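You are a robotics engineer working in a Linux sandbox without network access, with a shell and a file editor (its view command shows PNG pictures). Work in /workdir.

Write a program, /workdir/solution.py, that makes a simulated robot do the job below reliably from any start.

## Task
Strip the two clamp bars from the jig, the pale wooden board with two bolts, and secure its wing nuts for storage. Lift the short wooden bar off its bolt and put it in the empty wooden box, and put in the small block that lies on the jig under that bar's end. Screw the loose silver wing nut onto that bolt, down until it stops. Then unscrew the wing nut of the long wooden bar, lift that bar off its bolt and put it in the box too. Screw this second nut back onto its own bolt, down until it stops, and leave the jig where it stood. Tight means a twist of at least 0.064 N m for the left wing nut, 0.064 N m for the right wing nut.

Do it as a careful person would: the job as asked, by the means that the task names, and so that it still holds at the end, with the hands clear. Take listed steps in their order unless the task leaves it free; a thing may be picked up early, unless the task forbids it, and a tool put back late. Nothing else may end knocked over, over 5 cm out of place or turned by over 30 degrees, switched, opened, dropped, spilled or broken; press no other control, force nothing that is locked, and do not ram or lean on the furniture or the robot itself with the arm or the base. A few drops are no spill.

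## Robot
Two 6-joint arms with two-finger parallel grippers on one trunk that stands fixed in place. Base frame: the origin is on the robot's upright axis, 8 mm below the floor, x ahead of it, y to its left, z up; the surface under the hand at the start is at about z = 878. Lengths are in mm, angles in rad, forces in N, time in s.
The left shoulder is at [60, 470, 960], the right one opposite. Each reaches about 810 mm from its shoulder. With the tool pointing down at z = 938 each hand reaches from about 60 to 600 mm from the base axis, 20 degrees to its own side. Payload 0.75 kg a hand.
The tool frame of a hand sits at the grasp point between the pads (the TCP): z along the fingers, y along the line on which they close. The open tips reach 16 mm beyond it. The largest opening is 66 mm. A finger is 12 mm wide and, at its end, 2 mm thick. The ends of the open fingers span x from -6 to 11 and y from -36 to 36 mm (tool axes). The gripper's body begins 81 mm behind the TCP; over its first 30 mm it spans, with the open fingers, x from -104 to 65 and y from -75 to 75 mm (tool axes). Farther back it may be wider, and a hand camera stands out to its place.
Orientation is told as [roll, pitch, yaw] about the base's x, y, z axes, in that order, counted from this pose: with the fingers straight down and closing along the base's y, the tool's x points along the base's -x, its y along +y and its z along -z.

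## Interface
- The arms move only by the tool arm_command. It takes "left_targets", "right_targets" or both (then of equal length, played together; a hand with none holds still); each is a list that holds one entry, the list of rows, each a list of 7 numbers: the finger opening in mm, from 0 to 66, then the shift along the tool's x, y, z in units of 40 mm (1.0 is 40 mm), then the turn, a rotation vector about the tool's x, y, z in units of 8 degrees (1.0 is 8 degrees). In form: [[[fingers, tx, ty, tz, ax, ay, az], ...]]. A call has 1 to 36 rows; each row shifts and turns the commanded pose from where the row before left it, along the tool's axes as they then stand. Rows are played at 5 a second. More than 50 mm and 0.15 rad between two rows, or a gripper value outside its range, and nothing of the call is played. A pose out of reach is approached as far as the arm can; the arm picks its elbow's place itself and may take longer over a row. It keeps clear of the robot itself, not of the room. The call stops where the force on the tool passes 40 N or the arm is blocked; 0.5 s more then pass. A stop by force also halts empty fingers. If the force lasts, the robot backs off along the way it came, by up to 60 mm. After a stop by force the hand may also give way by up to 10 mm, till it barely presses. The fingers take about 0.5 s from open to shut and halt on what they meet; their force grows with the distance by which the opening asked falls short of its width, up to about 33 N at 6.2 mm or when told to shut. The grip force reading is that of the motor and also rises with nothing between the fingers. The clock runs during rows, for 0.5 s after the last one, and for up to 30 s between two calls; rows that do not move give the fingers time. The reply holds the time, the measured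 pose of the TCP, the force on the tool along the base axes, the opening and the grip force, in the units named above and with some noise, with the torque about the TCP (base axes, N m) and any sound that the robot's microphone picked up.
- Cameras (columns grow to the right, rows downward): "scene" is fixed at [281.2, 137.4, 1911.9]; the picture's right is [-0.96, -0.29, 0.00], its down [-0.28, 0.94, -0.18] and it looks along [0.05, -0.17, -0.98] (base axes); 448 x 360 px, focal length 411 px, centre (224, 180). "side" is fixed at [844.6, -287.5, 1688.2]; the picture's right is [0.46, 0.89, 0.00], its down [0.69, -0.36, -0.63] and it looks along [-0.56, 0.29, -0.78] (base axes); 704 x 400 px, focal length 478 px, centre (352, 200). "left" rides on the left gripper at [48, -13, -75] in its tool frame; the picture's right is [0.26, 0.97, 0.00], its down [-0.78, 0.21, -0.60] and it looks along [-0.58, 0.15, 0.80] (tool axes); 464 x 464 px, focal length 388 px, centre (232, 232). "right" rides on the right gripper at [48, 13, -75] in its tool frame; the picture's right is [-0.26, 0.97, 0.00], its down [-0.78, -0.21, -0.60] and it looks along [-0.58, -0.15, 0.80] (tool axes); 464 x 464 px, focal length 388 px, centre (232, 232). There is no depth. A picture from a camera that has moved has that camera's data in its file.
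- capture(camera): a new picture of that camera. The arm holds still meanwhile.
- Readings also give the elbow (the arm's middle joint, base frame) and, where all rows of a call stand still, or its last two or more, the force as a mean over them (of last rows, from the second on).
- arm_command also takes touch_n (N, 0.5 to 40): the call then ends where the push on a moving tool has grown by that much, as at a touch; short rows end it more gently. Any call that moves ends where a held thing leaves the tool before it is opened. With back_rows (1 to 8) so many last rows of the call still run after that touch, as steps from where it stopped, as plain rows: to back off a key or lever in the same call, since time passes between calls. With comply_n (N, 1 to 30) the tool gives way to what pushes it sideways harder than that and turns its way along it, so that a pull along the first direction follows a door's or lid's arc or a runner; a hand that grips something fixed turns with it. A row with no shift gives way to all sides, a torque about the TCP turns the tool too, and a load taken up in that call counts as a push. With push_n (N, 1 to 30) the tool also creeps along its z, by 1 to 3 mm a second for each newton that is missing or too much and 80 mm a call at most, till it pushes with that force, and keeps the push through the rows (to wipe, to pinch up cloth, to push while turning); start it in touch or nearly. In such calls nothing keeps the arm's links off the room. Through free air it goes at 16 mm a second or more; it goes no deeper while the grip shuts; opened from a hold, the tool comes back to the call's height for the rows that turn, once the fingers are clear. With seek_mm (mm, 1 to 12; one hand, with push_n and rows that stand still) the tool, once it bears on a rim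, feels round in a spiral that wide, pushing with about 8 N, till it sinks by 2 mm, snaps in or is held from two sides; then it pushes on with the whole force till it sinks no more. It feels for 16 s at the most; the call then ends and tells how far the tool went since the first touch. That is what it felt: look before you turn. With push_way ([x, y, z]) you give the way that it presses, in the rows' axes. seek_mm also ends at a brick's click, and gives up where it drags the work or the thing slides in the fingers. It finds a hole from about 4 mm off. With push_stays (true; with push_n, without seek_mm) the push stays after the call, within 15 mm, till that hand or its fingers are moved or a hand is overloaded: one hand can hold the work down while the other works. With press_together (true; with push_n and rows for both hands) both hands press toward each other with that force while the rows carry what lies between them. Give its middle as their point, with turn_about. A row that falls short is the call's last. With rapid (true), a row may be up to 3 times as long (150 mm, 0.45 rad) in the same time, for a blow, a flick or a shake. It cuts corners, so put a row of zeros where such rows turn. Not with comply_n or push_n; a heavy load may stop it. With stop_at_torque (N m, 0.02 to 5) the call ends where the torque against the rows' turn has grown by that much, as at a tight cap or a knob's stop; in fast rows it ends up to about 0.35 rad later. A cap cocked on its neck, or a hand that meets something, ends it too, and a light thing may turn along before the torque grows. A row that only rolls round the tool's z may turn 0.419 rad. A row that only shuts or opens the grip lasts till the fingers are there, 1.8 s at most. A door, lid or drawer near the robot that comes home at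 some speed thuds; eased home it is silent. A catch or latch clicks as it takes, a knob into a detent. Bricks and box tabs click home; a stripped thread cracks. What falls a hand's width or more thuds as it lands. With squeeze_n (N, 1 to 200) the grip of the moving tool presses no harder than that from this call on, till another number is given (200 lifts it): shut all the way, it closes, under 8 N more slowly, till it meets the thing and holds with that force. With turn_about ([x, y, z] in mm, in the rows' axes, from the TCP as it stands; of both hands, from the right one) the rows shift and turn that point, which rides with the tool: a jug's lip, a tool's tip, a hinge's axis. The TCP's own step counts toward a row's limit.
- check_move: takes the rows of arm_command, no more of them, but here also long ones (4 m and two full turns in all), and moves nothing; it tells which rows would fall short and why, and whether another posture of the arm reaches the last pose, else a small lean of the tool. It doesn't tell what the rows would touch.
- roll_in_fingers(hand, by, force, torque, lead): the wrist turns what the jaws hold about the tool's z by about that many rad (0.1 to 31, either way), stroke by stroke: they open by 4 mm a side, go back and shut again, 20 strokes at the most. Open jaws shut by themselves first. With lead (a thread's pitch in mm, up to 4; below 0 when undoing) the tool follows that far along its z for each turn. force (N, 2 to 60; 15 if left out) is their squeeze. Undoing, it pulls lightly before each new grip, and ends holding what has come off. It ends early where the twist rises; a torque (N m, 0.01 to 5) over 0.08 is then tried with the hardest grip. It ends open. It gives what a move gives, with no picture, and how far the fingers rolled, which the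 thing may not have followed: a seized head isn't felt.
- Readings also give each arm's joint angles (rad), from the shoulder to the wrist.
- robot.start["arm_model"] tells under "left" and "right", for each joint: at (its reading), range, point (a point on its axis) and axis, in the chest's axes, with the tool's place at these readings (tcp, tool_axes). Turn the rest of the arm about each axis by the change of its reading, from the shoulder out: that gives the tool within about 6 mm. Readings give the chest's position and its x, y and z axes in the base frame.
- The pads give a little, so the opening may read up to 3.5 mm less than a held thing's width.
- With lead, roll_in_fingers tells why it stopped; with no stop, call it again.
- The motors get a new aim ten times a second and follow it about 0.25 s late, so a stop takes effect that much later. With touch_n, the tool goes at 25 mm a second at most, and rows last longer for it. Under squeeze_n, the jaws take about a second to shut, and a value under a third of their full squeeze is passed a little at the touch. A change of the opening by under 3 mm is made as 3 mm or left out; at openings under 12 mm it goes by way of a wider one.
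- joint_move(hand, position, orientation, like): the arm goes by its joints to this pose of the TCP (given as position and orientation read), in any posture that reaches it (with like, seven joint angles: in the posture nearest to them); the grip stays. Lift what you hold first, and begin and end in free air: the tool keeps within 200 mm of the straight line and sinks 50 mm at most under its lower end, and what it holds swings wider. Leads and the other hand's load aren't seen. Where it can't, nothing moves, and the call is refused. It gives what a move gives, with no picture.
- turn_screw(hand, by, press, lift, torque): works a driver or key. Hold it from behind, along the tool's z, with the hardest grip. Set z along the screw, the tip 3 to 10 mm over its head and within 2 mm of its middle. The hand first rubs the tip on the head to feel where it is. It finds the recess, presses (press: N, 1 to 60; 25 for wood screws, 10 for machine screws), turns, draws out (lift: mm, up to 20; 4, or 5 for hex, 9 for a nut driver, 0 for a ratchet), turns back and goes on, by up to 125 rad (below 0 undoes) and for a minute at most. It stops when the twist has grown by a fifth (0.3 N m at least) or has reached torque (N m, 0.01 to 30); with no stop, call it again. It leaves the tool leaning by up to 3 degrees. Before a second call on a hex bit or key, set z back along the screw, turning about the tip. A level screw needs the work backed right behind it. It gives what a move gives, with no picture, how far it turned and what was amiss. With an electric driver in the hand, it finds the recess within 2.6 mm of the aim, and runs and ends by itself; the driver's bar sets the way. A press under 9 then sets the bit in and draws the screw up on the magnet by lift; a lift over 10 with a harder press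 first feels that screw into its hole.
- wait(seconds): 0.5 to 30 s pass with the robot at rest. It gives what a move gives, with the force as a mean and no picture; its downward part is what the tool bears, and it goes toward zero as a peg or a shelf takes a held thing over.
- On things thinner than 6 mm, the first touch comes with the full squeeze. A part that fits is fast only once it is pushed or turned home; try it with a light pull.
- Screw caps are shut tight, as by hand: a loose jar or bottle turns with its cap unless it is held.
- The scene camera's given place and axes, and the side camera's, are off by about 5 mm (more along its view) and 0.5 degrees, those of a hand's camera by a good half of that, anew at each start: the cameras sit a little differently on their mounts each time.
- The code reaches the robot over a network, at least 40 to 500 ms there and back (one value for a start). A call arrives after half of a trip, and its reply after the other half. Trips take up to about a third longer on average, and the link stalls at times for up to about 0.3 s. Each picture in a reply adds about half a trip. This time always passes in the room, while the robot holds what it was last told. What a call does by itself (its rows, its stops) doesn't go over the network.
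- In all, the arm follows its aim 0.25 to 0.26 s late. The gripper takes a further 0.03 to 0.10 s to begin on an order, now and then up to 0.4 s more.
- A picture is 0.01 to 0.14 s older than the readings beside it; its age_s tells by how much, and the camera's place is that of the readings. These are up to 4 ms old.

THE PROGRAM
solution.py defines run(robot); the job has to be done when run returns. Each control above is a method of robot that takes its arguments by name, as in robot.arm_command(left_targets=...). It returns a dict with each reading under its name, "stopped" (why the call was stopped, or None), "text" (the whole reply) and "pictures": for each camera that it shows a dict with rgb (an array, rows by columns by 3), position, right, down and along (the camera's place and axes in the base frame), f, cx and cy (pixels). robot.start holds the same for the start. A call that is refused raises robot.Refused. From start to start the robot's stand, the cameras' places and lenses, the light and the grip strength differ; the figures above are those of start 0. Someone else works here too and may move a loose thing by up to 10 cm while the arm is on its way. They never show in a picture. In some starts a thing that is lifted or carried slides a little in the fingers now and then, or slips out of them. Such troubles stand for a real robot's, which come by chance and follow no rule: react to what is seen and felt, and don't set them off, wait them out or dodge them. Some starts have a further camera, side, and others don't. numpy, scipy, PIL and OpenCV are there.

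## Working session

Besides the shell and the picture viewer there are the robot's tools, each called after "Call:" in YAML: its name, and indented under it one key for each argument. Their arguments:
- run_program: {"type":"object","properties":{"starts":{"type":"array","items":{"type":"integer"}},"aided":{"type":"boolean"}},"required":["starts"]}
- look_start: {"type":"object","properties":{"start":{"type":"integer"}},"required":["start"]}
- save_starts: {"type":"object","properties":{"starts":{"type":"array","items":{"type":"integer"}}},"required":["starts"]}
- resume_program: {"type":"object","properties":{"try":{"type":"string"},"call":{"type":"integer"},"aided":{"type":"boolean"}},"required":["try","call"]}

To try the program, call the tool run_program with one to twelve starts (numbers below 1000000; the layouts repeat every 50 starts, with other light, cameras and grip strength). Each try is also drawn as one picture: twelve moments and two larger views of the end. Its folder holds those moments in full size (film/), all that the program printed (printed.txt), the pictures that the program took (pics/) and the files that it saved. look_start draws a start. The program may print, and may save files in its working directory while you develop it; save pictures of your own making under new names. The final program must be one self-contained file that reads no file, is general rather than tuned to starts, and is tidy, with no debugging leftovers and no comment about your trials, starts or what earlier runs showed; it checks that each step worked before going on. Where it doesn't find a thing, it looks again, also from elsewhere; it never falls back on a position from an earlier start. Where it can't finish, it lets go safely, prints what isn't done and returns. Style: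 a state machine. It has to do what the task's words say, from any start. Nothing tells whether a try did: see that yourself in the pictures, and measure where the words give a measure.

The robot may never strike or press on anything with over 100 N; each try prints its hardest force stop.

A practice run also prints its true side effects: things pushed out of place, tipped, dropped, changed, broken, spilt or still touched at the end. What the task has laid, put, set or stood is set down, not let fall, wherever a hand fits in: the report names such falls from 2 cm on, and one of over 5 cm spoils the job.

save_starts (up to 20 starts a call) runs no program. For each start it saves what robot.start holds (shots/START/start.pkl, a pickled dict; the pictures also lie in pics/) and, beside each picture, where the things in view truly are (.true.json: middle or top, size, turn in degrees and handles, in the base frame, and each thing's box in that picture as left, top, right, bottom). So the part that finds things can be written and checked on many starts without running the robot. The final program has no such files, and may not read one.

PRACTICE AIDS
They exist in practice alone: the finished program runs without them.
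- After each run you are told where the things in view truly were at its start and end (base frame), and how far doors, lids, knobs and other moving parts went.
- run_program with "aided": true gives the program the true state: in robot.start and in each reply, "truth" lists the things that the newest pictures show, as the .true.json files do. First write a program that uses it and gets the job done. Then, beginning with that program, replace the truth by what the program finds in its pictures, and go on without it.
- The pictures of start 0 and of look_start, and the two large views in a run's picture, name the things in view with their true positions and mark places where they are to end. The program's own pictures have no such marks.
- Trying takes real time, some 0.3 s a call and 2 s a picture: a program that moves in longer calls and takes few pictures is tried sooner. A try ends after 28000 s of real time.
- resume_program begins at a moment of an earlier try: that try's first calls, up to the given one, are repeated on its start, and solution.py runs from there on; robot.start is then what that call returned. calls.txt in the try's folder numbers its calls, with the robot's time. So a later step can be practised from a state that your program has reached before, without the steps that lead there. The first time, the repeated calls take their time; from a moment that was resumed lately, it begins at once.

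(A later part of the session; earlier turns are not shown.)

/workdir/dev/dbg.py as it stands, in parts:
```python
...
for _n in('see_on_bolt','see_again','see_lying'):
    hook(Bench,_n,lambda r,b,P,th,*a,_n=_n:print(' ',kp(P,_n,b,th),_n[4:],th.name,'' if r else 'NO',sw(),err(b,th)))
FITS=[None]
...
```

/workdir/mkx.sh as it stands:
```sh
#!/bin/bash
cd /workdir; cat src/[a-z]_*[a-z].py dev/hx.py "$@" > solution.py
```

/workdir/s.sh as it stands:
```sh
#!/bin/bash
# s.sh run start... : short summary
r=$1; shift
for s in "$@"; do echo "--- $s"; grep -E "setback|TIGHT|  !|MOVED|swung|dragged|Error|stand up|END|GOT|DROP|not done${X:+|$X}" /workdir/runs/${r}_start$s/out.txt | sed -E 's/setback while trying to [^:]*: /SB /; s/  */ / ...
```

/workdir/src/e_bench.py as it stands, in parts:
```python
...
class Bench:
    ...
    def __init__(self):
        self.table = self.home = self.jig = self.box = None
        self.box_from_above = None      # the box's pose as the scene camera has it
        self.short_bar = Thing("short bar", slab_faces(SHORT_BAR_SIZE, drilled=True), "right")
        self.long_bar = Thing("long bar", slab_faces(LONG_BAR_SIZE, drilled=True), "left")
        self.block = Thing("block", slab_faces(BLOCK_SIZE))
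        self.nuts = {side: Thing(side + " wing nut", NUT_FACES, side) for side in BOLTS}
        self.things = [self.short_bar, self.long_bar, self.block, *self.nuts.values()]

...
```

Call:
run_program:
  starts: [11,46,16,31,27,1,4]
  aided: true

```text
start 11: the program ran to its end; ended at 84 s after 46 calls; force stops 0; side effects: none; picture: runs/033_start11/film.png
truly, at the start (base frame, mm): short hold-down bar middle [366.0, -13.0, 897.0], turned -29.0 degrees; kit box top [411.0, -208.0, 868.0], turned -88.0 degrees; heel block middle [381.0, -39.0, 886.0], turned -58.0 degrees; small parts jig middle [378.0, 121.0, 898.0], turned -88.0 degrees; long hold-down bar middle [371.0, 89.0, 885.0], turned -34.0 degrees; left wing nut middle [373.0, 86.0, 914.0], turned -88.0 degrees; right wing nut middle [278.0, -112.0, 871.0], turned -88.0 degrees; kit box middle [411.0, -208.0, 893.0], turned -88.0 degrees; pine offcut middle [558.0, -274.0, 870.0], turned -123.0 degrees; pine offcut middle [565.0, -318.0, 870.0], turned -7.0 degrees; pine offcut middle [558.0, -364.0, 870.0], turned -132.0 degrees
truly, at the end (base frame, mm): short hold-down bar middle [351.0, 61.0, 883.0], turned -37.0 degrees; kit box top [411.0, -208.0, 868.0], turned -88.0 degrees; heel block middle [386.0, -30.0, 886.0], turned -58.0 degrees; small parts jig middle [383.0, 130.0, 898.0], turned -88.0 degrees; long hold-down bar middle [377.0, 98.0, 885.0], turned -34.0 degrees; left wing nut middle [379.0, 96.0, 914.0], turned -88.0 degrees; right wing nut middle [278.0, -112.0, 871.0], turned -88.0 degrees; kit box middle [411.0, -208.0, 893.0], turned -88.0 degrees; pine offcut middle [558.0, -364.0, 870.0], turned -132.0 degrees; pine offcut middle [565.0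, -318.0, 870.0], turned -7.0 degrees; pine offcut middle [558.0, -274.0, 870.0], turned -123.0 degrees; table insert middle [706.0, -19.0, 858.0], turned -88.0 degrees; sanding block middle [572.0, -543.0, 878.0], turned -80.0 degrees

start 46: the program ran to its end; ended at 78 s after 45 calls; force stops 0; side effects: none; picture: runs/033_start46/film.png
truly, at the start (base frame, mm): short hold-down bar middle [385.0, 97.0, 902.0], turned -26.0 degrees; kit box top [443.0, -95.0, 873.0], turned -84.0 degrees; heel block middle [402.0, 73.0, 891.0], turned -54.0 degrees; small parts jig middle [388.0, 232.0, 902.0], turned -84.0 degrees; long hold-down bar middle [384.0, 199.0, 890.0], turned -31.0 degrees; right wing nut middle [304.0, -8.0, 876.0], turned -84.0 degrees; left wing nut middle [386.0, 197.0, 918.0], turned -84.0 degrees; kit box middle [443.0, -95.0, 898.0], turned -84.0 degrees; pine offcut middle [593.0, -150.0, 875.0], turned -119.0 degrees; pine offcut middle [604.0, -194.0, 875.0], turned -3.0 degrees; pine offcut middle [600.0, -240.0, 875.0], turned -128.0 degrees
truly, at the end (base frame, mm): short hold-down bar middle [367.0, 172.0, 888.0], turned -29.0 degrees; kit box top [443.0, -95.0, 873.0], turned -84.0 degrees; heel block middle [405.0, 80.0, 891.0], turned -54.0 degrees; small parts jig middle [392.0, 241.0, 902.0], turned -84.0 degrees; long hold-down bar middle [387.0, 208.0, 890.0], turned -30.0 degrees; left wing nut middle [390.0, 206.0, 918.0], turned -84.0 degrees; right wing nut middle [304.0, -8.0, 876.0], turned -84.0 degrees; kit box middle [443.0, -95.0, 898.0], turned -84.0 degrees; table insert middle [724.0, 114.0, 863.0], turned -84.0 degrees; pine offcut middle [600.0, -240.0, 875.0], turned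 -128.0 degrees; sanding block middle [626.0, -418.0, 883.0], turned -76.0 degrees; pine offcut middle [604.0, -194.0, 875.0], turned -3.0 degrees; pine offcut middle [593.0, -150.0, 875.0], turned -119.0 degrees

start 16: the program ran to its end; ended at 124 s after 52 calls; force stops 0; side effects: none; picture: runs/033_start16/film.png
truly, at the start (base frame, mm): short hold-down bar middle [384.0, -57.0, 900.0], turned -35.0 degrees; kit box top [411.0, -256.0, 870.0], turned -93.0 degrees; heel block middle [397.0, -84.0, 889.0], turned -63.0 degrees; small parts jig middle [408.0, 75.0, 900.0], turned -94.0 degrees; long hold-down bar middle [399.0, 44.0, 887.0], turned -40.0 degrees; left wing nut middle [400.0, 41.0, 916.0], turned -94.0 degrees; right wing nut middle [287.0, -148.0, 874.0], turned -93.0 degrees; kit box middle [411.0, -256.0, 895.0], turned -93.0 degrees; pine offcut middle [551.0, -334.0, 873.0], turned -129.0 degrees; pine offcut middle [553.0, -383.0, 875.0], turned -12.0 degrees; pine offcut middle [542.0, -424.0, 873.0], turned -137.0 degrees
truly, at the end (base frame, mm): short hold-down bar middle [417.0, -294.0, 877.0], turned 72.0 degrees; kit box top [411.0, -256.0, 870.0], turned -93.0 degrees; heel block middle [393.0, -84.0, 889.0], turned -62.0 degrees; small parts jig middle [407.0, 75.0, 900.0], turned -93.0 degrees; long hold-down bar middle [397.0, 43.0, 887.0], turned -39.0 degrees; left wing nut middle [399.0, 41.0, 916.0], turned -93.0 degrees; right wing nut middle [287.0, -148.0, 874.0], turned -93.0 degrees; kit box middle [411.0, -256.0, 895.0], turned -93.0 degrees; pine offcut middle [551.0, -334.0, 873.0], turned -129.0 degrees; pine offcut middle [553.0, -383.0, 875.0], turned -12.0 degrees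; table insert middle [721.0, -94.0, 861.0], turned -93.0 degrees; pine offcut middle [542.0, -424.0, 873.0], turned -137.0 degrees

start 31: the program ran to its end; ended at 116 s after 72 calls; force stops 0; side effects: none; picture: runs/033_start31/film.png
truly, at the start (base frame, mm): short hold-down bar middle [373.0, 62.0, 903.0], turned -28.0 degrees; kit box top [423.0, -132.0, 874.0], turned -87.0 degrees; heel block middle [389.0, 37.0, 892.0], turned -57.0 degrees; small parts jig middle [382.0, 197.0, 903.0], turned -87.0 degrees; long hold-down bar middle [376.0, 164.0, 890.0], turned -33.0 degrees; left wing nut middle [378.0, 162.0, 919.0], turned -87.0 degrees; right wing nut middle [288.0, -39.0, 877.0], turned -87.0 degrees; kit box middle [423.0, -132.0, 899.0], turned -87.0 degrees; pine offcut middle [570.0, -194.0, 876.0], turned -122.0 degrees; pine offcut middle [579.0, -242.0, 878.0], turned -6.0 degrees; pine offcut middle [570.0, -282.0, 878.0], turned -130.0 degrees
truly, at the end (base frame, mm): short hold-down bar middle [434.0, -177.0, 880.0], turned -102.0 degrees; kit box top [423.0, -132.0, 874.0], turned -87.0 degrees; heel block middle [389.0, 38.0, 892.0], turned -57.0 degrees; small parts jig middle [382.0, 197.0, 903.0], turned -87.0 degrees; long hold-down bar middle [376.0, 165.0, 890.0], turned -33.0 degrees; kit box middle [423.0, -132.0, 899.0], turned -87.0 degrees; right wing nut middle [288.0, -39.0, 877.0], turned -87.0 degrees; left wing nut middle [378.0, 162.0, 919.0], turned -87.0 degrees; pine offcut middle [570.0, -194.0, 876.0], turned -122.0 degrees; pine offcut middle [579.0, -242.0, 878.0], turned -6.0 degrees; pine offcut middle [570.0, -282.0, 878.0], turned -130.0 degrees; table insert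 middle [713.0, 64.0, 864.0], turned -87.0 degrees

start 27: the program ran to its end; ended at 126 s after 62 calls; force stops 0; side effects: none; picture: runs/033_start27/film.png
truly, at the start (base frame, mm): short hold-down bar middle [344.0, 1.0, 898.0], turned -33.0 degrees; kit box top [376.0, -196.0, 869.0], turned -92.0 degrees; heel block middle [357.0, -25.0, 888.0], turned -62.0 degrees; small parts jig middle [363.0, 135.0, 899.0], turned -92.0 degrees; long hold-down bar middle [355.0, 103.0, 886.0], turned -38.0 degrees; left wing nut middle [356.0, 100.0, 915.0], turned -92.0 degrees; right wing nut middle [249.0, -92.0, 872.0], turned -92.0 degrees; kit box middle [376.0, -196.0, 894.0], turned -92.0 degrees; pine offcut middle [518.0, -270.0, 872.0], turned -127.0 degrees; pine offcut middle [523.0, -315.0, 872.0], turned -11.0 degrees; pine offcut middle [511.0, -358.0, 874.0], turned -135.0 degrees
truly, at the end (base frame, mm): short hold-down bar middle [300.0, 53.0, 882.0], turned -175.0 degrees; kit box top [376.0, -196.0, 869.0], turned -92.0 degrees; heel block middle [356.0, -25.0, 888.0], turned -61.0 degrees; small parts jig middle [363.0, 134.0, 899.0], turned -92.0 degrees; long hold-down bar middle [355.0, 102.0, 886.0], turned -38.0 degrees; left wing nut middle [356.0, 100.0, 915.0], turned -92.0 degrees; right wing nut middle [249.0, -92.0, 872.0], turned -92.0 degrees; kit box middle [376.0, -196.0, 894.0], turned -92.0 degrees; pine offcut middle [518.0, -270.0, 872.0], turned -127.0 degrees; pine offcut middle [523.0, -315.0, 872.0], turned -11.0 degrees; table insert middle [682.0, -25.0, 859.0], turned -92.0 degrees; pine offcut middle [511.0, -358.0, 874.0], turned -135.0 degrees

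start 1: the program ran to its end; ended at 148 s after 73 calls; force stops 0; side effects: none; picture: runs/033_start1/film.png
truly, at the start (base frame, mm): short hold-down bar middle [410.0, 109.0, 895.0], turned -25.0 degrees; kit box top [468.0, -83.0, 866.0], turned -84.0 degrees; heel block middle [427.0, 85.0, 884.0], turned -54.0 degrees; small parts jig middle [412.0, 243.0, 895.0], turned -84.0 degrees; long hold-down bar middle [408.0, 211.0, 883.0], turned -30.0 degrees; left wing nut middle [410.0, 208.0, 911.0], turned -84.0 degrees; right wing nut middle [329.0, 4.0, 869.0], turned -84.0 degrees; kit box middle [468.0, -83.0, 891.0], turned -84.0 degrees; pine offcut middle [619.0, -138.0, 868.0], turned -119.0 degrees; pine offcut middle [630.0, -182.0, 868.0], turned -3.0 degrees; pine offcut middle [625.0, -227.0, 868.0], turned -128.0 degrees
truly, at the end (base frame, mm): short hold-down bar middle [485.0, -116.0, 872.0], turned 81.0 degrees; kit box top [468.0, -83.0, 866.0], turned -84.0 degrees; heel block middle [424.0, 85.0, 884.0], turned -54.0 degrees; small parts jig middle [411.0, 244.0, 895.0], turned -84.0 degrees; long hold-down bar middle [407.0, 211.0, 883.0], turned -31.0 degrees; left wing nut middle [408.0, 209.0, 911.0], turned -85.0 degrees; right wing nut middle [329.0, 4.0, 869.0], turned -84.0 degrees; kit box middle [468.0, -83.0, 891.0], turned -84.0 degrees; pine offcut middle [619.0, -138.0, 868.0], turned -119.0 degrees; table insert middle [749.0, 127.0, 856.0], turned -84.0 degrees; pine offcut middle [630.0, -182.0, 868.0], turned -3.0 degrees; pine offcut middle [625.0, -227.0, 868.0], turned -128.0 degrees; sanding block middle [652.0, -406.0, 876.0], turned -76.0 degrees

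start 4: the program ran to its end; ended at 144 s after 90 calls; force stops 0; side effects: none; picture: runs/033_start4/film.png
truly, at the start (base frame, mm): short hold-down bar middle [392.0, 8.0, 912.0], turned -29.0 degrees; kit box top [439.0, -187.0, 883.0], turned -88.0 degrees; heel block middle [407.0, -18.0, 902.0], turned -57.0 degrees; small parts jig middle [402.0, 142.0, 913.0], turned -88.0 degrees; long hold-down bar middle [395.0, 110.0, 900.0], turned -34.0 degrees; left wing nut middle [397.0, 107.0, 929.0], turned -88.0 degrees; right wing nut middle [305.0, -92.0, 886.0], turned -88.0 degrees; kit box middle [439.0, -187.0, 908.0], turned -88.0 degrees; pine offcut middle [586.0, -251.0, 886.0], turned -123.0 degrees; pine offcut middle [594.0, -295.0, 886.0], turned -6.0 degrees
truly, at the end (base frame, mm): short hold-down bar middle [452.0, -231.0, 889.0], turned -103.0 degrees; kit box top [439.0, -187.0, 883.0], turned -88.0 degrees; heel block middle [404.0, -10.0, 902.0], turned -58.0 degrees; small parts jig middle [402.0, 149.0, 913.0], turned -88.0 degrees; long hold-down bar middle [395.0, 117.0, 900.0], turned -35.0 degrees; right wing nut middle [305.0, -92.0, 886.0], turned -88.0 degrees; left wing nut middle [397.0, 115.0, 929.0], turned -88.0 degrees; kit box middle [439.0, -187.0, 908.0], turned -88.0 degrees; pine offcut middle [586.0, -251.0, 886.0], turned -123.0 degrees; pine offcut middle [594.0, -295.0, 886.0], turned -6.0 degrees; table insert middle [731.0, 6.0, 873.0], turned -88.0 degrees; pine offcut middle [587.0, -341.0, 886.0], turned -131.0 degrees
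```

```bash
cd /workdir && tail -9 runs/033_start31/out.txt | cut -c1-170;  tail -3 runs/033_start11/out.txt | cut -c1-170
```

```text
       ~~~~~~~~~~~~~~~~~~^^^^^^^^^^^^^^^^^^^^^^^^^^^^^^^^^^^^^^^^^^^^^^^^^^^^^^^^^^^^^^^
  File "solution.py", line 1101, in confirm
    return self.see_again(self.uncluttered(picture, thing), thing, support=0.63 if thing is self.block else 0.45)
           ~~~~~~~~~~~~~~^^^^^^^^^^^^^^^^^^^^^^^^^^^^^^^^^^^^^^^^^^^^^^^^^^^^^^^^^^^^^^^^^^^^^^^^^^^^^^^^^^^^^^^^
  File "solution.py", line 2070, in g
    if after: after(r,*a,**k)
              ~~~~~^^^^^^^^^^
TypeError: <lambda>() got an unexpected keyword argument 'support'

              ~~~~~^^^^^^^^^^
TypeError: <lambda>() got an unexpected keyword argument 'support'
```

```bash
cd /workdir && sed -i 's/lambda r,b,P,th,\*a,_n=_n:/lambda r,b,P,th,*a,_n=_n,**k:/' dev/dbg.py && grep -c '_n=_n,\*\*k:' dev/dbg.py && ./mkx.sh dev/dbg.py dev/n3.py && python -c "import solution"
```

```text
1
```

Call:
run_program:
  starts: [11,46,16,31,27,1,4]
  aided: true

```text
start 11: the program ran to its end; ended at 548 s after 310 calls; force stops 0; side effects: none; picture: runs/034_start11/film.png
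truly, at the start (base frame, mm): short hold-down bar middle [366.0, -13.0, 897.0], turned -29.0 degrees; kit box top [411.0, -208.0, 868.0], turned -88.0 degrees; heel block middle [381.0, -39.0, 886.0], turned -58.0 degrees; small parts jig middle [378.0, 121.0, 898.0], turned -88.0 degrees; long hold-down bar middle [371.0, 89.0, 885.0], turned -34.0 degrees; left wing nut middle [373.0, 86.0, 914.0], turned -88.0 degrees; right wing nut middle [278.0, -112.0, 871.0], turned -88.0 degrees; kit box middle [411.0, -208.0, 893.0], turned -88.0 degrees; pine offcut middle [558.0, -274.0, 870.0], turned -123.0 degrees; pine offcut middle [565.0, -318.0, 870.0], turned -7.0 degrees; pine offcut middle [558.0, -364.0, 870.0], turned -132.0 degrees
truly, at the end (base frame, mm): short hold-down bar middle [355.0, -80.0, 876.0], turned -2.0 degrees; kit box top [411.0, -209.0, 868.0], turned -88.0 degrees; heel block middle [376.0, -31.0, 886.0], turned -56.0 degrees; small parts jig middle [381.0, 122.0, 898.0], turned -90.0 degrees; long hold-down bar middle [373.0, 90.0, 885.0], turned -36.0 degrees; right wing nut middle [278.0, -112.0, 871.0], turned -88.0 degrees; left wing nut middle [375.0, 87.0, 914.0], turned -90.0 degrees; kit box middle [411.0, -209.0, 893.0], turned -88.0 degrees; pine offcut middle [558.0, -274.0, 870.0], turned -123.0 degrees; pine offcut middle [565.0, -318.0, 870.0], turned -7.0 degrees; pine offcut middle [558.0, -364.0, 870.0], turned -132.0 degrees; table insert middle [706.0, -19.0, 858.0], turned -88.0 degrees; sanding block middle [572.0, -543.0, 878.0], turned -80.0 degrees

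start 46: the program ran to its end; ended at 486 s after 287 calls; force stops 0; side effects: none; picture: runs/034_start46/film.png
truly, at the start (base frame, mm): short hold-down bar middle [385.0, 97.0, 902.0], turned -26.0 degrees; kit box top [443.0, -95.0, 873.0], turned -84.0 degrees; heel block middle [402.0, 73.0, 891.0], turned -54.0 degrees; small parts jig middle [388.0, 232.0, 902.0], turned -84.0 degrees; long hold-down bar middle [384.0, 199.0, 890.0], turned -31.0 degrees; right wing nut middle [304.0, -8.0, 876.0], turned -84.0 degrees; left wing nut middle [386.0, 197.0, 918.0], turned -84.0 degrees; kit box middle [443.0, -95.0, 898.0], turned -84.0 degrees; pine offcut middle [593.0, -150.0, 875.0], turned -119.0 degrees; pine offcut middle [604.0, -194.0, 875.0], turned -3.0 degrees; pine offcut middle [600.0, -240.0, 875.0], turned -128.0 degrees
truly, at the end (base frame, mm): short hold-down bar middle [395.0, 51.0, 881.0], turned -171.0 degrees; kit box top [443.0, -96.0, 873.0], turned -84.0 degrees; heel block middle [423.0, 87.0, 891.0], turned -52.0 degrees; small parts jig middle [406.0, 242.0, 902.0], turned -81.0 degrees; long hold-down bar middle [404.0, 209.0, 890.0], turned -27.0 degrees; right wing nut middle [304.0, -8.0, 876.0], turned -84.0 degrees; left wing nut middle [406.0, 207.0, 918.0], turned -81.0 degrees; kit box middle [443.0, -96.0, 898.0], turned -84.0 degrees; pine offcut middle [593.0, -150.0, 875.0], turned -119.0 degrees; pine offcut middle [604.0, -194.0, 875.0], turned -3.0 degrees; table insert middle [724.0, 114.0, 863.0], turned -84.0 degrees; pine offcut middle [600.0, -240.0, 875.0], turned -128.0 degrees; sanding block middle [626.0, -418.0, 883.0], turned -76.0 degrees; shortest gable log middle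 [824.0, 124.0, 875.0], turned -84.0 degrees

start 16: the program ran to its end; ended at 796 s after 394 calls; force stops 0; side effects: none; picture: runs/034_start16/film.png
truly, at the start (base frame, mm): short hold-down bar middle [384.0, -57.0, 900.0], turned -35.0 degrees; kit box top [411.0, -256.0, 870.0], turned -93.0 degrees; heel block middle [397.0, -84.0, 889.0], turned -63.0 degrees; small parts jig middle [408.0, 75.0, 900.0], turned -94.0 degrees; long hold-down bar middle [399.0, 44.0, 887.0], turned -40.0 degrees; left wing nut middle [400.0, 41.0, 916.0], turned -94.0 degrees; right wing nut middle [287.0, -148.0, 874.0], turned -93.0 degrees; kit box middle [411.0, -256.0, 895.0], turned -93.0 degrees; pine offcut middle [551.0, -334.0, 873.0], turned -129.0 degrees; pine offcut middle [553.0, -383.0, 875.0], turned -12.0 degrees; pine offcut middle [542.0, -424.0, 873.0], turned -137.0 degrees
truly, at the end (base frame, mm): short hold-down bar middle [414.0, -299.0, 877.0], turned -109.0 degrees; kit box top [410.0, -255.0, 870.0], turned -94.0 degrees; heel block middle [379.0, -119.0, 873.0], turned -10.0 degrees; small parts jig middle [398.0, 72.0, 900.0], turned -91.0 degrees; long hold-down bar middle [390.0, 40.0, 887.0], turned -37.0 degrees; pencil middle [843.0, 249.0, 869.0], turned -93.0 degrees; mitre gauge middle [676.0, 530.0, 865.0], turned -93.0 degrees; kit box middle [410.0, -255.0, 895.0], turned -94.0 degrees; eraser middle [897.0, 237.0, 862.0], turned -93.0 degrees; right wing nut middle [287.0, -148.0, 874.0], turned -93.0 degrees; short rough log middle [833.0, 550.0, 873.0], turned -95.0 degrees; long rough log middle [878.0, 528.0, 873.0], turned -94.0 degrees; left wing nut middle [391.0, 37.0, 916.0],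 turned -91.0 degrees; pine offcut middle [551.0, -334.0, 873.0], turned -129.0 degrees; pine offcut middle [553.0, -383.0, 875.0], turned -12.0 degrees; pine offcut middle [542.0, -424.0, 873.0], turned -137.0 degrees
truly, parts that move: mitre gauge head turns from 0 (shut) to 60 (open) degrees: -0 at the start, -0 to -0 on the way, -0 at the end

start 31: the program ran to its end; ended at 340 s after 241 calls; force stops 0; side effects: none; picture: runs/034_start31/film.png
truly, at the start (base frame, mm): short hold-down bar middle [373.0, 62.0, 903.0], turned -28.0 degrees; kit box top [423.0, -132.0, 874.0], turned -87.0 degrees; heel block middle [389.0, 37.0, 892.0], turned -57.0 degrees; small parts jig middle [382.0, 197.0, 903.0], turned -87.0 degrees; long hold-down bar middle [376.0, 164.0, 890.0], turned -33.0 degrees; left wing nut middle [378.0, 162.0, 919.0], turned -87.0 degrees; right wing nut middle [288.0, -39.0, 877.0], turned -87.0 degrees; kit box middle [423.0, -132.0, 899.0], turned -87.0 degrees; pine offcut middle [570.0, -194.0, 876.0], turned -122.0 degrees; pine offcut middle [579.0, -242.0, 878.0], turned -6.0 degrees; pine offcut middle [570.0, -282.0, 878.0], turned -130.0 degrees
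truly, at the end (base frame, mm):

start 27: the program ran to its end; ended at 1196 s after 558 calls; force stops 0; side effects: wing nut tipped; picture: runs/034_start27/film.png
truly, at the start (base frame, mm): short hold-down bar middle [344.0, 1.0, 898.0], turned -33.0 degrees; kit box top [376.0, -196.0, 869.0], turned -92.0 degrees; heel block middle [357.0, -25.0, 888.0], turned -62.0 degrees; small parts jig middle [363.0, 135.0, 899.0], turned -92.0 degrees; long hold-down bar middle [355.0, 103.0, 886.0], turned -38.0 degrees; left wing nut middle [356.0, 100.0, 915.0], turned -92.0 degrees; right wing nut middle [249.0, -92.0, 872.0], turned -92.0 degrees; kit box middle [376.0, -196.0, 894.0], turned -92.0 degrees; pine offcut middle [518.0, -270.0, 872.0], turned -127.0 degrees; pine offcut middle [523.0, -315.0, 872.0], turned -11.0 degrees; pine offcut middle [511.0, -358.0, 874.0], turned -135.0 degrees
truly, at the end (base frame, mm): short hold-down bar middle [385.0, -238.0, 875.0], turned 73.0 degrees; kit box top [378.0, -195.0, 869.0], turned -92.0 degrees; heel block middle [341.0, -127.0, 877.0], turned 178.0 degrees; small parts jig middle [363.0, 133.0, 899.0], turned -94.0 degrees; long hold-down bar middle [354.0, 102.0, 886.0], turned -40.0 degrees; right wing nut middle [353.0, -61.0, 869.0], turned 132.0 degrees; left wing nut middle [355.0, 99.0, 915.0], turned -94.0 degrees; kit box middle [378.0, -195.0, 894.0], turned -92.0 degrees; pine offcut middle [518.0, -270.0, 872.0], turned -127.0 degrees; pine offcut middle [511.0, -358.0, 874.0], turned -135.0 degrees; pine offcut middle [523.0, -315.0, 872.0], turned -11.0 degrees; table insert middle [682.0, -25.0, 859.0], turned -92.0 degrees; sanding block middle [516.0, -540.0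, 879.0], turned -84.0 degrees

start 1: the program ran to its end; ended at 835 s after 370 calls; force stops 0; side effects: wing nut tipped; picture: runs/034_start1/film.png
truly, at the start (base frame, mm): short hold-down bar middle [410.0, 109.0, 895.0], turned -25.0 degrees; kit box top [468.0, -83.0, 866.0], turned -84.0 degrees; heel block middle [427.0, 85.0, 884.0], turned -54.0 degrees; small parts jig middle [412.0, 243.0, 895.0], turned -84.0 degrees; long hold-down bar middle [408.0, 211.0, 883.0], turned -30.0 degrees; left wing nut middle [410.0, 208.0, 911.0], turned -84.0 degrees; right wing nut middle [329.0, 4.0, 869.0], turned -84.0 degrees; kit box middle [468.0, -83.0, 891.0], turned -84.0 degrees; pine offcut middle [619.0, -138.0, 868.0], turned -119.0 degrees; pine offcut middle [630.0, -182.0, 868.0], turned -3.0 degrees; pine offcut middle [625.0, -227.0, 868.0], turned -128.0 degrees
truly, at the end (base frame, mm): short hold-down bar middle [484.0, -124.0, 872.0], turned -98.0 degrees; kit box top [468.0, -85.0, 866.0], turned -83.0 degrees; heel block middle [491.0, -33.0, 873.0], turned -84.0 degrees; small parts jig middle [414.0, 246.0, 895.0], turned -83.0 degrees; long hold-down bar middle [411.0, 214.0, 883.0], turned -31.0 degrees; right wing nut middle [395.0, 47.0, 865.0], turned 117.0 degrees; kit box middle [468.0, -85.0, 891.0], turned -83.0 degrees; left wing nut middle [412.0, 211.0, 911.0], turned -83.0 degrees; pine offcut middle [619.0, -138.0, 868.0], turned -119.0 degrees; pine offcut middle [630.0, -182.0, 868.0], turned -3.0 degrees; pine offcut middle [625.0, -227.0, 868.0], turned -128.0 degrees; table insert middle [749.0, 127.0, 856.0], turned -84.0 degrees; sanding block middle [652.0, -406.0, 876.0],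 turned -76.0 degrees

start 4: the program ran to its end; ended at 1004 s after 453 calls; force stops 0; side effects: wing nut tipped; picture: runs/034_start4/film.png
truly, at the start (base frame, mm): short hold-down bar middle [392.0, 8.0, 912.0], turned -29.0 degrees; kit box top [439.0, -187.0, 883.0], turned -88.0 degrees; heel block middle [407.0, -18.0, 902.0], turned -57.0 degrees; small parts jig middle [402.0, 142.0, 913.0], turned -88.0 degrees; long hold-down bar middle [395.0, 110.0, 900.0], turned -34.0 degrees; left wing nut middle [397.0, 107.0, 929.0], turned -88.0 degrees; right wing nut middle [305.0, -92.0, 886.0], turned -88.0 degrees; kit box middle [439.0, -187.0, 908.0], turned -88.0 degrees; pine offcut middle [586.0, -251.0, 886.0], turned -123.0 degrees; pine offcut middle [594.0, -295.0, 886.0], turned -6.0 degrees
truly, at the end (base frame, mm): short hold-down bar middle [453.0, -230.0, 889.0], turned -103.0 degrees; kit box top [439.0, -187.0, 883.0], turned -88.0 degrees; heel block middle [403.0, -117.0, 891.0], turned -178.0 degrees; small parts jig middle [399.0, 151.0, 913.0], turned -89.0 degrees; long hold-down bar middle [392.0, 118.0, 900.0], turned -36.0 degrees; left wing nut middle [394.0, 116.0, 929.0], turned -89.0 degrees; kit box middle [439.0, -187.0, 908.0], turned -88.0 degrees; right wing nut middle [399.0, -33.0, 893.0], turned 64.0 degrees; pine offcut middle [587.0, -341.0, 886.0], turned -131.0 degrees; pine offcut middle [594.0, -295.0, 886.0], turned -6.0 degrees; pine offcut middle [586.0, -251.0, 886.0], turned -123.0 degrees; table insert middle [731.0, 6.0, 873.0], turned -88.0 degrees; pencil middle [816.0, 360.0, 882.0], turned -88.0 degrees; sanding block middle [603.0, -520.0, 893.0], turned -80.0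 degrees; mitre gauge middle [621.0, 622.0, 878.0], turned -88.0 degrees
```

```bash
cd /workdir && X='RAKED|MAKESHIFT' N=24 W=80 ./s.sh 034 11 46 16 31 27 1 4 | grep -v "drawn clear" | sed 's/right wing nut/nut/; s/short bar/bar/'
```

```text
--- 11
== GOT 30/57 0
== DROP [-29. -56. 21.] [-34. -67. 6.] 5
57/105 RAKED bar left [ 14. -20. 0.] [ 12. -22. 1.] e2,1,-2 t5 6,12,0 y0 t
== GOT 77/136 1
== DROP [ -16. -192. 31.] [ -19. -207. -3.] 90
106/191 RAKED bar left [-60. -5. 0.] [-48. -5. 0.] e-12,-1,2 t90 6,11,0 y0
== GOT 125/229 1
== DROP [-25. -58. 25.] [-29. -56. 12.] 92
151/287 RAKED bar left [ 4. -25. 0.] [ 6. -22. 1.] e-2,-3,-0 t92 6,11,0 y0
== GOT 171/318 1
== DROP [ -15. -184. 36.] [ -19. -203. -10.] 180
199/374 RAKED bar right [-60. -0. 0.] [-44. 3. 0.] e-14,-3,2 t180 6,11,0 y
217/407 picked bar r 0.0 MAKESHIFT 26.7 [-40.3 0. 19.9] 6,11,0 y0 t5
== GOT 239/440 1
== DROP [-29. -63. 21.] [-32. -67. 6.] 175
263/476 dragged l r [-11. -18.] 3,1,0 y-2 t5
281/509 picked bar l -10.0 MAKESHIFT 26.6 [-18.2 0. 24.1] 3,1,0 y-2 t5
== GOT 302/536 0
== DROP [ -39. -183. 25.] [ -28. -202. -2.] 90
END 310/548
--- 46
== GOT 28/52 0
== DROP [-30. -59. 21.] [-35. -67. 7.] 5
53/94 RAKED bar left [ 11. -16. 0.] [ 10. -16. 0.] e1,-1,-2 t5 4,7,0 y0 t5
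== GOT 74/125 1
== DROP [ -14. -182. 26.] [ -16. -191. -2.] 90
100/175 RAKED bar left [-56. -21. 0.] [-41. -19. 0.] e-15,-0,-0 t90 7,6,0 
118/211 picked bar l -20.0 MAKESHIFT 11.7 [-14.7 0. 27.5] 7,6,0 y1 t5
== GOT 138/237 1
== DROP [-26. -60. 29.] [-28. -61. 13.] 93
164/279 picked bar l 0.0 MAKESHIFT 11.7 [-39.6 0. 19.3] 8,8,0 y1 t5
== GOT 183/301 0
== DROP [ -37. -180. 33.] [ -45. -198. -7.] 180
210/352 RAKED bar left [-59. -10. 0.] [-47. -10. 0.] e-14,1,-1 t180 8,8,0 
== GOT 231/389 1
== DROP [-21. -51. 24.] [-33. -57. 7.] 175
259/445 RAKED bar left [ 9. -23. 0.] [ 9. -23. 0.] e0,-1,-2 t175 11,12,0 y
== GOT 279/476 1
== DROP [ -33. -188. 29.] [ -42. -187. 0.] 90
END 287/486
--- 16
== GOT 65/138 0
== DROP [-49. -47. 21.] [-57. -49. 11.] 93
== GOT 90/180 0
== DROP [ -17. -184. 31.] [ -18. -194. -8.] 180
SB the block is nowhere to be seen
175/354 RAKED block left [40. 0. 0.] [0. 0. 0.] e162,197,9 t180 -7,-2,0 y2 t5
2 SB the block is nowhere to be seen
327/660 RAKED block left [ 43. -12. 0.] [0. 0. 0.] e157,179,10 t180 -10,-3,0 y3 
SB the block is nowhere to be seen
END 394/795
--- 31
== GOT 95/144 0
== DROP [-57. -41. 24.] [-67. -42. 7.] 5
== GOT 124/179 0
== DROP [ -28. -185. 28.] [ -30. -187. 33.] 5
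== GOT 150/214 0
== DROP [-49. -39. 24.] [-55. -42. 7.] 175
== GOT 179/254 0
== DROP [ -36. -189. 29.] [ -46. -197. -5.] 180
== GOT 207/296 0
== DROP [-56. -26. 22.] [-82. -58. 8.] 5
== GOT 233/330 0
== DROP [ -21. -187. 21.] [ -25. -188. 24.] 5
END 241/340
--- 27
== GOT 122/234 0
== DROP [-54. -32. 20.] [-58. -30. 8.] 5
150/293 RAKED nut left [ 2. -25. 0.] [ 5. -23. 0.] e-4,-1,-0 t5 6,-24
167/323 dragged r r [-8. 25.] 0,-1,0 y0 t5
188/368 RAKED nut left [ 0. -25. 0.] [ 2. -22. -5.] e-1,-4,0 t5 3,-22
208/401 dragged r r [-3. 23.] 1,0,0 y-1 t5
2 SB the nut is no longer where it was
265/521 RAKED nut left [ 0. -25. 0.] [ 1. -21. -5.] e-0,-4,1 t5 3,-20
286/561 picked nut l 0.0 MAKESHIFT 11.7 [-0.8 0. 19.9] 3,-20,0 y0 t5
== GOT 305/590 5
== DROP [ -27. -182. 32.] [ -44. -169. 8.] 5
SB the nut is nowhere to be seen
367/740 RAKED nut right [-12. 22. 0.] [-8. 18. 0.] e-7,5,-0 t5 0,-2,0
== GOT 408/818 2
== DROP [-67. -31. 22.] [-70. -33. 8.] 5
434/868 picked nut l -5.0 MAKESHIFT 11.7 [ 1.3 0. 20. ] 0,-2,0 y-2 t5
== GOT 454/903 0
== DROP [ -37. -188. 34.] [ 1. -194. -12.] 113
SB the nut is nowhere to be seen
522/1085 stand up
--- 1
== GOT 142/266 0
== DROP [-41. -36. 26.] [-51. -34. 8.] 5
171/330 picked nut l -15.0 MAKESHIFT 9.8 [ 2.3 0. 21.1] 3,1,0 y1 t5
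== GOT 194/371 0
== DROP [ -20. -181. 27.] [ -17. -188. -7.] 0
222/431 RAKED nut left [-59. -10. 0.] [-27. -10. -1.] e-31,1,0 t101 2
2 SB the nut is nowhere to be seen
316/690 stand up
326/721 RAKED nut left [-52. -30. 0.] [-1. 1. -3.] e-50,-31,3 t113 2,
337/747 stand up
347/777 RAKED nut left [-49. -34. 0.] [0. 0. 0.] e-50,-34,3 t113 2,3,
358/802 stand up
370/835 RAKED nut left [-49. -34. 0.] [0. 0. 0.] e-50,-35,3 t113 2,3,
END 370/835
--- 4
27/50 dragged l r [-0. 10.] -3,8,0 y-1 t5
== GOT 133/214 0
== DROP [-53. -36. 26.] [-55. -33. 7.] 5
164/269 picked nut l -10.0 MAKESHIFT 10.2 [ 2.2 0. 21.4] -3,9,0 y-1 t
== GOT 185/298 0
== DROP [ -33. -196. 29.] [ -5. -184. -2.] 136
6 SB the nut is nowhere to be seen
END 453/1004
```

```bash
cd /workdir && for s in 27 1 4; do echo "--- $s"; grep -E "lying right|again right|DROP|nowhere" runs/034_start$s/out.txt | sed -n '/DROP/,$p' | sed 's/  */ /g; s/setback while trying to fix/SB/; s/right wing nut //' | awk '/DROP|SB/{print; k=0; next} {k++; if(k<7) print}' | cut -c1-80 | head -44; done; echo; grep -B3 "RAKED" runs/034_start16/out.txt | cut -c1-100
```

```text
--- 27
== DROP [-54. -32. 20.] [-58. -30. 8.] 5
 36 lying m0.43 s0.63 v0.99 ; m0.29 s0.38 v0.96 e-0,1,-0 t5
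 37 again m0.42 s0.58 v1.00 e-0,1,-0 t5
 43 lying m0.46 s0.54 v0.95 ; m0.33 s0.50 v1.00 e1,-0,-5 t1
 44 again m0.44 s0.60 v0.98 e1,-1,-5 t1
 50 lying m0.43 s0.66 v1.00 ; m0.28 s0.41 v0.92 e1,0,-5 t1
 51 again m0.43 s0.60 v1.00 e1,-0,-4 t1
== DROP [ -27. -182. 32.] [ -44. -169. 8.] 5
 79 lying NO m0.22 s0.67 v0.57 ; m0.24 s0.43 v0.79 e13,-14,26 t5
 80 lying NO m0.17 s0.17 v1.00 ; m0.21 s0.47 v0.57 e13,-14,26 t5
 81 lying NO m0.21 s0.27 v0.85 ; m0.32 s0.36 v0.92 e13,-14,26 t5
 82 lying NO m0.19 s0.26 v1.00 ; m0.23 s0.47 v0.56 e13,-14,26 t5
 83 lying NO m0.11 s0.22 v0.98 ; m0.23 s0.27 v1.00 e13,-14,26 t5
 84 lying NO m0.17 s0.27 v1.00 ; m0.29 s0.34 v1.00 e13,-14,26 t5
SB: the is nowhere to be seen
 93 lying m0.34 s0.66 v0.90 ; m0.23 s0.35 v0.83 e-2,1,-1 t5
 94 again m0.46 s0.76 v0.97 e-3,1,-0 t5
 98 lying m0.42 s0.65 v0.96 ; m0.23 s0.39 v0.93 e-2,2,-1 t5
 99 again m0.45 s0.69 v0.94 e-2,1,-0 t5
 100 again m0.50 s0.67 v1.00 e-3,2,-1 t5
 101 again m0.48 s0.57 v1.00 e-3,2,-1 t5
== DROP [-67. -31. 22.] [-70. -33. 8.] 5
 108 lying m0.36 s0.57 v1.00 ; m0.26 s0.36 v1.00 e0,1,0 t5
 109 again m0.39 s0.59 v1.00 e-0,1,0 t5
 110 again m0.43 s0.56 v1.00 e-1,1,1 t5
 111 again m0.38 s0.61 v0.96 e-1,1,1 t5
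 113 again m0.37 s0.53 v1.00 e-0,-1,-0 t5
 114 again m0.42 s0.60 v1.00 e-0,-0,0 t5
== DROP [ -37. -188. 34.] [ 1. -194. -12.] 113
 118 lying NO m0.24 s0.29 v0.82 ; m0.34 s0.45 v0.71 e-40,9,42 t113
 119 lying NO m0.18 s0.45 v0.60 ; m0.25 s0.65 v0.50 e-40,9,42 t113
 120 lying NO m0.21 s0.26 v0.97 ; m0.28 s0.56 v0.47 e-40,9,42 t113
 121 lying NO m0.16 s0.22 v1.00 ; m0.22 s0.40 v0.49 e-40,9,42 t113
 122 lying NO m0.05 s0.15 v0.86 ; m0.10 s0.14 v1.00 e-40,9,42 t113
 123 lying NO m0.21 s0.27 v1.00 ; m0.32 s0.43 v1.00 e-40,9,42 t113
SB: the is nowhere to be seen
 131 lying m0.17 s0.16 v1.00 ; m0.46 s0.52 v1.00 e-1,1,2 t113
 132 again NO m0.22 s0.66 v0.49 e-1,1,2 t113
 133 lying m0.27 s0.35 v0.96 ; m0.48 s0.68 v0.94 e-3,2,4 t113
 134 again NO m0.23 s0.60 v0.50 e-3,2,4 t113
 135 lying NO m0.15 s0.20 v0.94 ; m0.19 s0.32 v1.00 e-3,2,4 t113
 136 lying NO m0.13 s0.23 v0.68 ; m0.21 s0.33 v0.81 e-3,2,4 t113
--- 1
== DROP [-41. -36. 26.] [-51. -34. 8.] 5
 37 lying m0.40 s0.77 v0.92 ; m0.27 s0.50 v0.98 e-0,-1,-0 t5
 38 again m0.42 s0.74 v0.93 e-0,-0,0 t5
 39 again m0.37 s0.78 v0.80 e-1,-1,0 t5
 40 again m0.37 s0.68 v0.80 e-1,-1,1 t5
 42 again m0.40 s0.64 v1.00 e0,-1,-0 t5
 43 again m0.41 s0.66 v1.00 e0,-1,1 t5
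== DROP [ -20. -181. 27.] [ -17. -188. -7.] 0
 47 lying m0.38 s0.85 v0.75 ; m0.29 s0.41 v0.92 e1,0,-1 t0
 48 again m0.31 s0.76 v0.79 e1,0,-1 t0
 52 lying m0.25 s0.47 v1.00 ; m0.47 s0.61 v0.93 e1,-0,0 t101
 53 again NO m0.28 s0.48 v0.95 e1,-0,0 t101
 54 lying NO m0.18 s0.35 v0.91 ; m0.30 s0.51 v0.79 e1,-0,0 t101
 55 lying m0.20 s0.38 v0.86 ; m0.32 s0.46 v0.80 e2,-0,0 t101
SB: the is nowhere to be seen
 68 lying m0.25 s0.49 v0.94 ; m0.43 s0.53 v0.93 e1,-1,0 t101
 69 again NO m0.26 s0.49 v0.94 e1,-1,0 t101
 70 lying m0.26 s0.44 v1.00 ; m0.38 s0.57 v0.92 e1,-0,1 t101
 71 again NO m0.26 s0.49 v0.95 e1,-0,1 t101
 72 lying m0.27 s0.33 v1.00 ; m0.39 s0.61 v0.97 e2,1,0 t101
 73 again NO m0.29 s0.56 v0.94 e2,1,0 t101
SB: the is nowhere to be seen
 90 lying m0.23 s0.49 v0.94 ; m0.45 s0.57 v0.96 e1,-0,0 t101
 91 again m0.34 s0.48 v0.95 e2,-0,0 t101
 95 lying m0.19 s0.34 v1.00 ; m0.52 s0.75 v0.94 e-0,-0,3 t113
 96 again m0.31 s0.49 v0.95 e-0,-1,3 t113
 100 lying m0.21 s0.42 v0.94 ; m0.53 s0.67 v0.95 e-0,-0,3 t113
 101 again m0.31 s0.55 v0.95 e-0,-1,3 t113
--- 4
== DROP [-53. -36. 26.] [-55. -33. 7.] 5
 38 lying m0.40 s0.65 v0.96 ; m0.29 s0.43 v1.00 e0,0,0 t5
 39 again m0.46 s0.72 v0.97 e0,0,1 t5
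 40 again m0.36 s0.71 v0.84 e-0,0,1 t5
 41 again m0.37 s0.63 v0.84 e-0,0,2 t5
 43 again m0.36 s0.56 v1.00 e0,0,-1 t5
 44 again m0.42 s0.63 v1.00 e0,0,-0 t5
== DROP [ -33. -196. 29.] [ -5. -184. -2.] 136
 48 lying NO m0.23 s0.47 v0.99 ; m0.27 s0.37 v1.00 e-32,-12,28 t136
 49 lying NO m0.22 s0.43 v0.96 ; m0.28 s0.46 v0.95 e-32,-12,28 t136
 50 lying NO m0.21 s0.20 v1.00 ; m0.25 s0.32 v0.88 e-32,-12,28 t136
 51 lying NO m0.14 s0.18 v0.97 ; m0.16 s0.39 v0.51 e-32,-12,28 t136
 52 lying NO m0.05 s0.15 v0.74 ; m0.04 s0.11 v1.00 e-32,-12,28 t136
 53 lying NO m0.22 s0.16 v1.00 ; m0.30 s0.38 v1.00 e-32,-12,28 t136
SB: the is nowhere to be seen
 61 lying NO m0.18 s0.24 v0.95 ; m0.26 s0.38 v0.66 
 62 lying NO m0.18 s0.26 v0.85 ; m0.16 s0.35 v0.87 
 63 lying NO m0.17 s0.28 v1.00 ; m0.25 s0.39 v0.82 
 64 lying NO m0.11 s0.22 v0.67 ; m0.17 s0.39 v0.54 
 65 lying NO m0.20 s0.30 v1.00 ; m0.20 s0.23 v1.00 
 66 lying NO m0.18 s0.23 v1.00 ; m0.23 s0.26 v1.00 
SB: the is nowhere to be seen
 79 lying NO m0.19 s0.39 v0.90 ; m0.29 s0.39 v1.00 
 80 lying m0.17 s0.32 v0.87 ; m0.30 s0.46 v1.00 e-8,-13,-7 t136
 81 again NO m0.24 s0.34 v1.00 e-8,-13,-7 t136
 82 lying NO m0.17 s0.36 v0.95 ; m0.22 s0.42 v0.88 e-8,-13,-7 t136
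 83 lying NO m0.15 s0.23 v0.68 ; m0.21 s0.30 v1.00 e-8,-13,-7 t136
 84 lying NO m0.18 s0.23 v0.68 ; m0.24 s0.28 v0.94 e-8,-13,-7 t136
SB: the is nowhere to be seen
 98 lying NO m0.22 s0.38 v0.95 ; m0.28 s0.40 v1.00 
 99 lying m0.17 s0.33 v0.84 ; m0.31 s0.45 v1.00 e-4,-2,11 t136
 100 again NO m0.30 s0.32 v1.00 e-4,-2,11 t136
 101 lying NO m0.22 s0.42 v0.64 ; m0.21 s0.28 v0.77 e-4,-2,11 t136
 102 lying NO m0.10 s0.19 v0.64 ; m0.18 s0.32 v1.00 e-4,-2,11 t136
 103 lying NO m0.18 s0.35 v0.63 ; m0.23 s0.27 v1.00 e-4,-2,11 t136
SB: the is nowhere to be seen
 117 lying NO m0.26 s0.61 v0.77 ; m0.29 s0.43 v1.00 
 118 lying NO m0.17 s0.30 v1.00 ; m0.32 s0.44 v1.00 
 119 lying NO m0.20 s0.30 v0.97 ; m0.23 s0.31 v0.85 
 120 lying NO m0.13 s0.30 v0.43 ; m0.18 s0.28 v1.00 
 121 lying NO m0.14 s0.14 v1.00 ; m0.20 s0.32 v0.79 
 122 lying NO m0.22 s0.33 v1.00 ; m0.29 s0.27 v1.00 
SB: the is nowhere to be seen
 135 lying NO m0.26 s0.39 v0.89 ; m0.31 s0.38 v1.00 

  48 lying block NO m0.38 s0.39 v1.00 ; m0.28 s0.42 v1.00 e-3,2,-3 t180
  49 lying block  m0.37 s0.51 v0.79 ; m0.29 s0.41 v0.90 e119,188,11 t180
  50 again block  m0.45 s0.64 v0.86 e122,198,9 t180
175/354 RAKED block left [40.  0.  0.] [0. 0. 0.] e162,197,9 t180 jig -7,-2,0 y2 t5
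--
  110 lying block NO m0.36 s0.29 v1.00 ; m0.27 s0.36 v1.00 e-3,2,-2 t180
  111 lying block  m0.38 s0.47 v0.79 ; m0.26 s0.54 v0.78 e114,198,11 t180
  112 again block  m0.43 s0.66 v0.83 e114,192,10 t180
327/660 RAKED block left [ 43. -12.   0.] [0. 0. 0.] e157,179,10 t180 jig -10,-3,0 y3 t5
```

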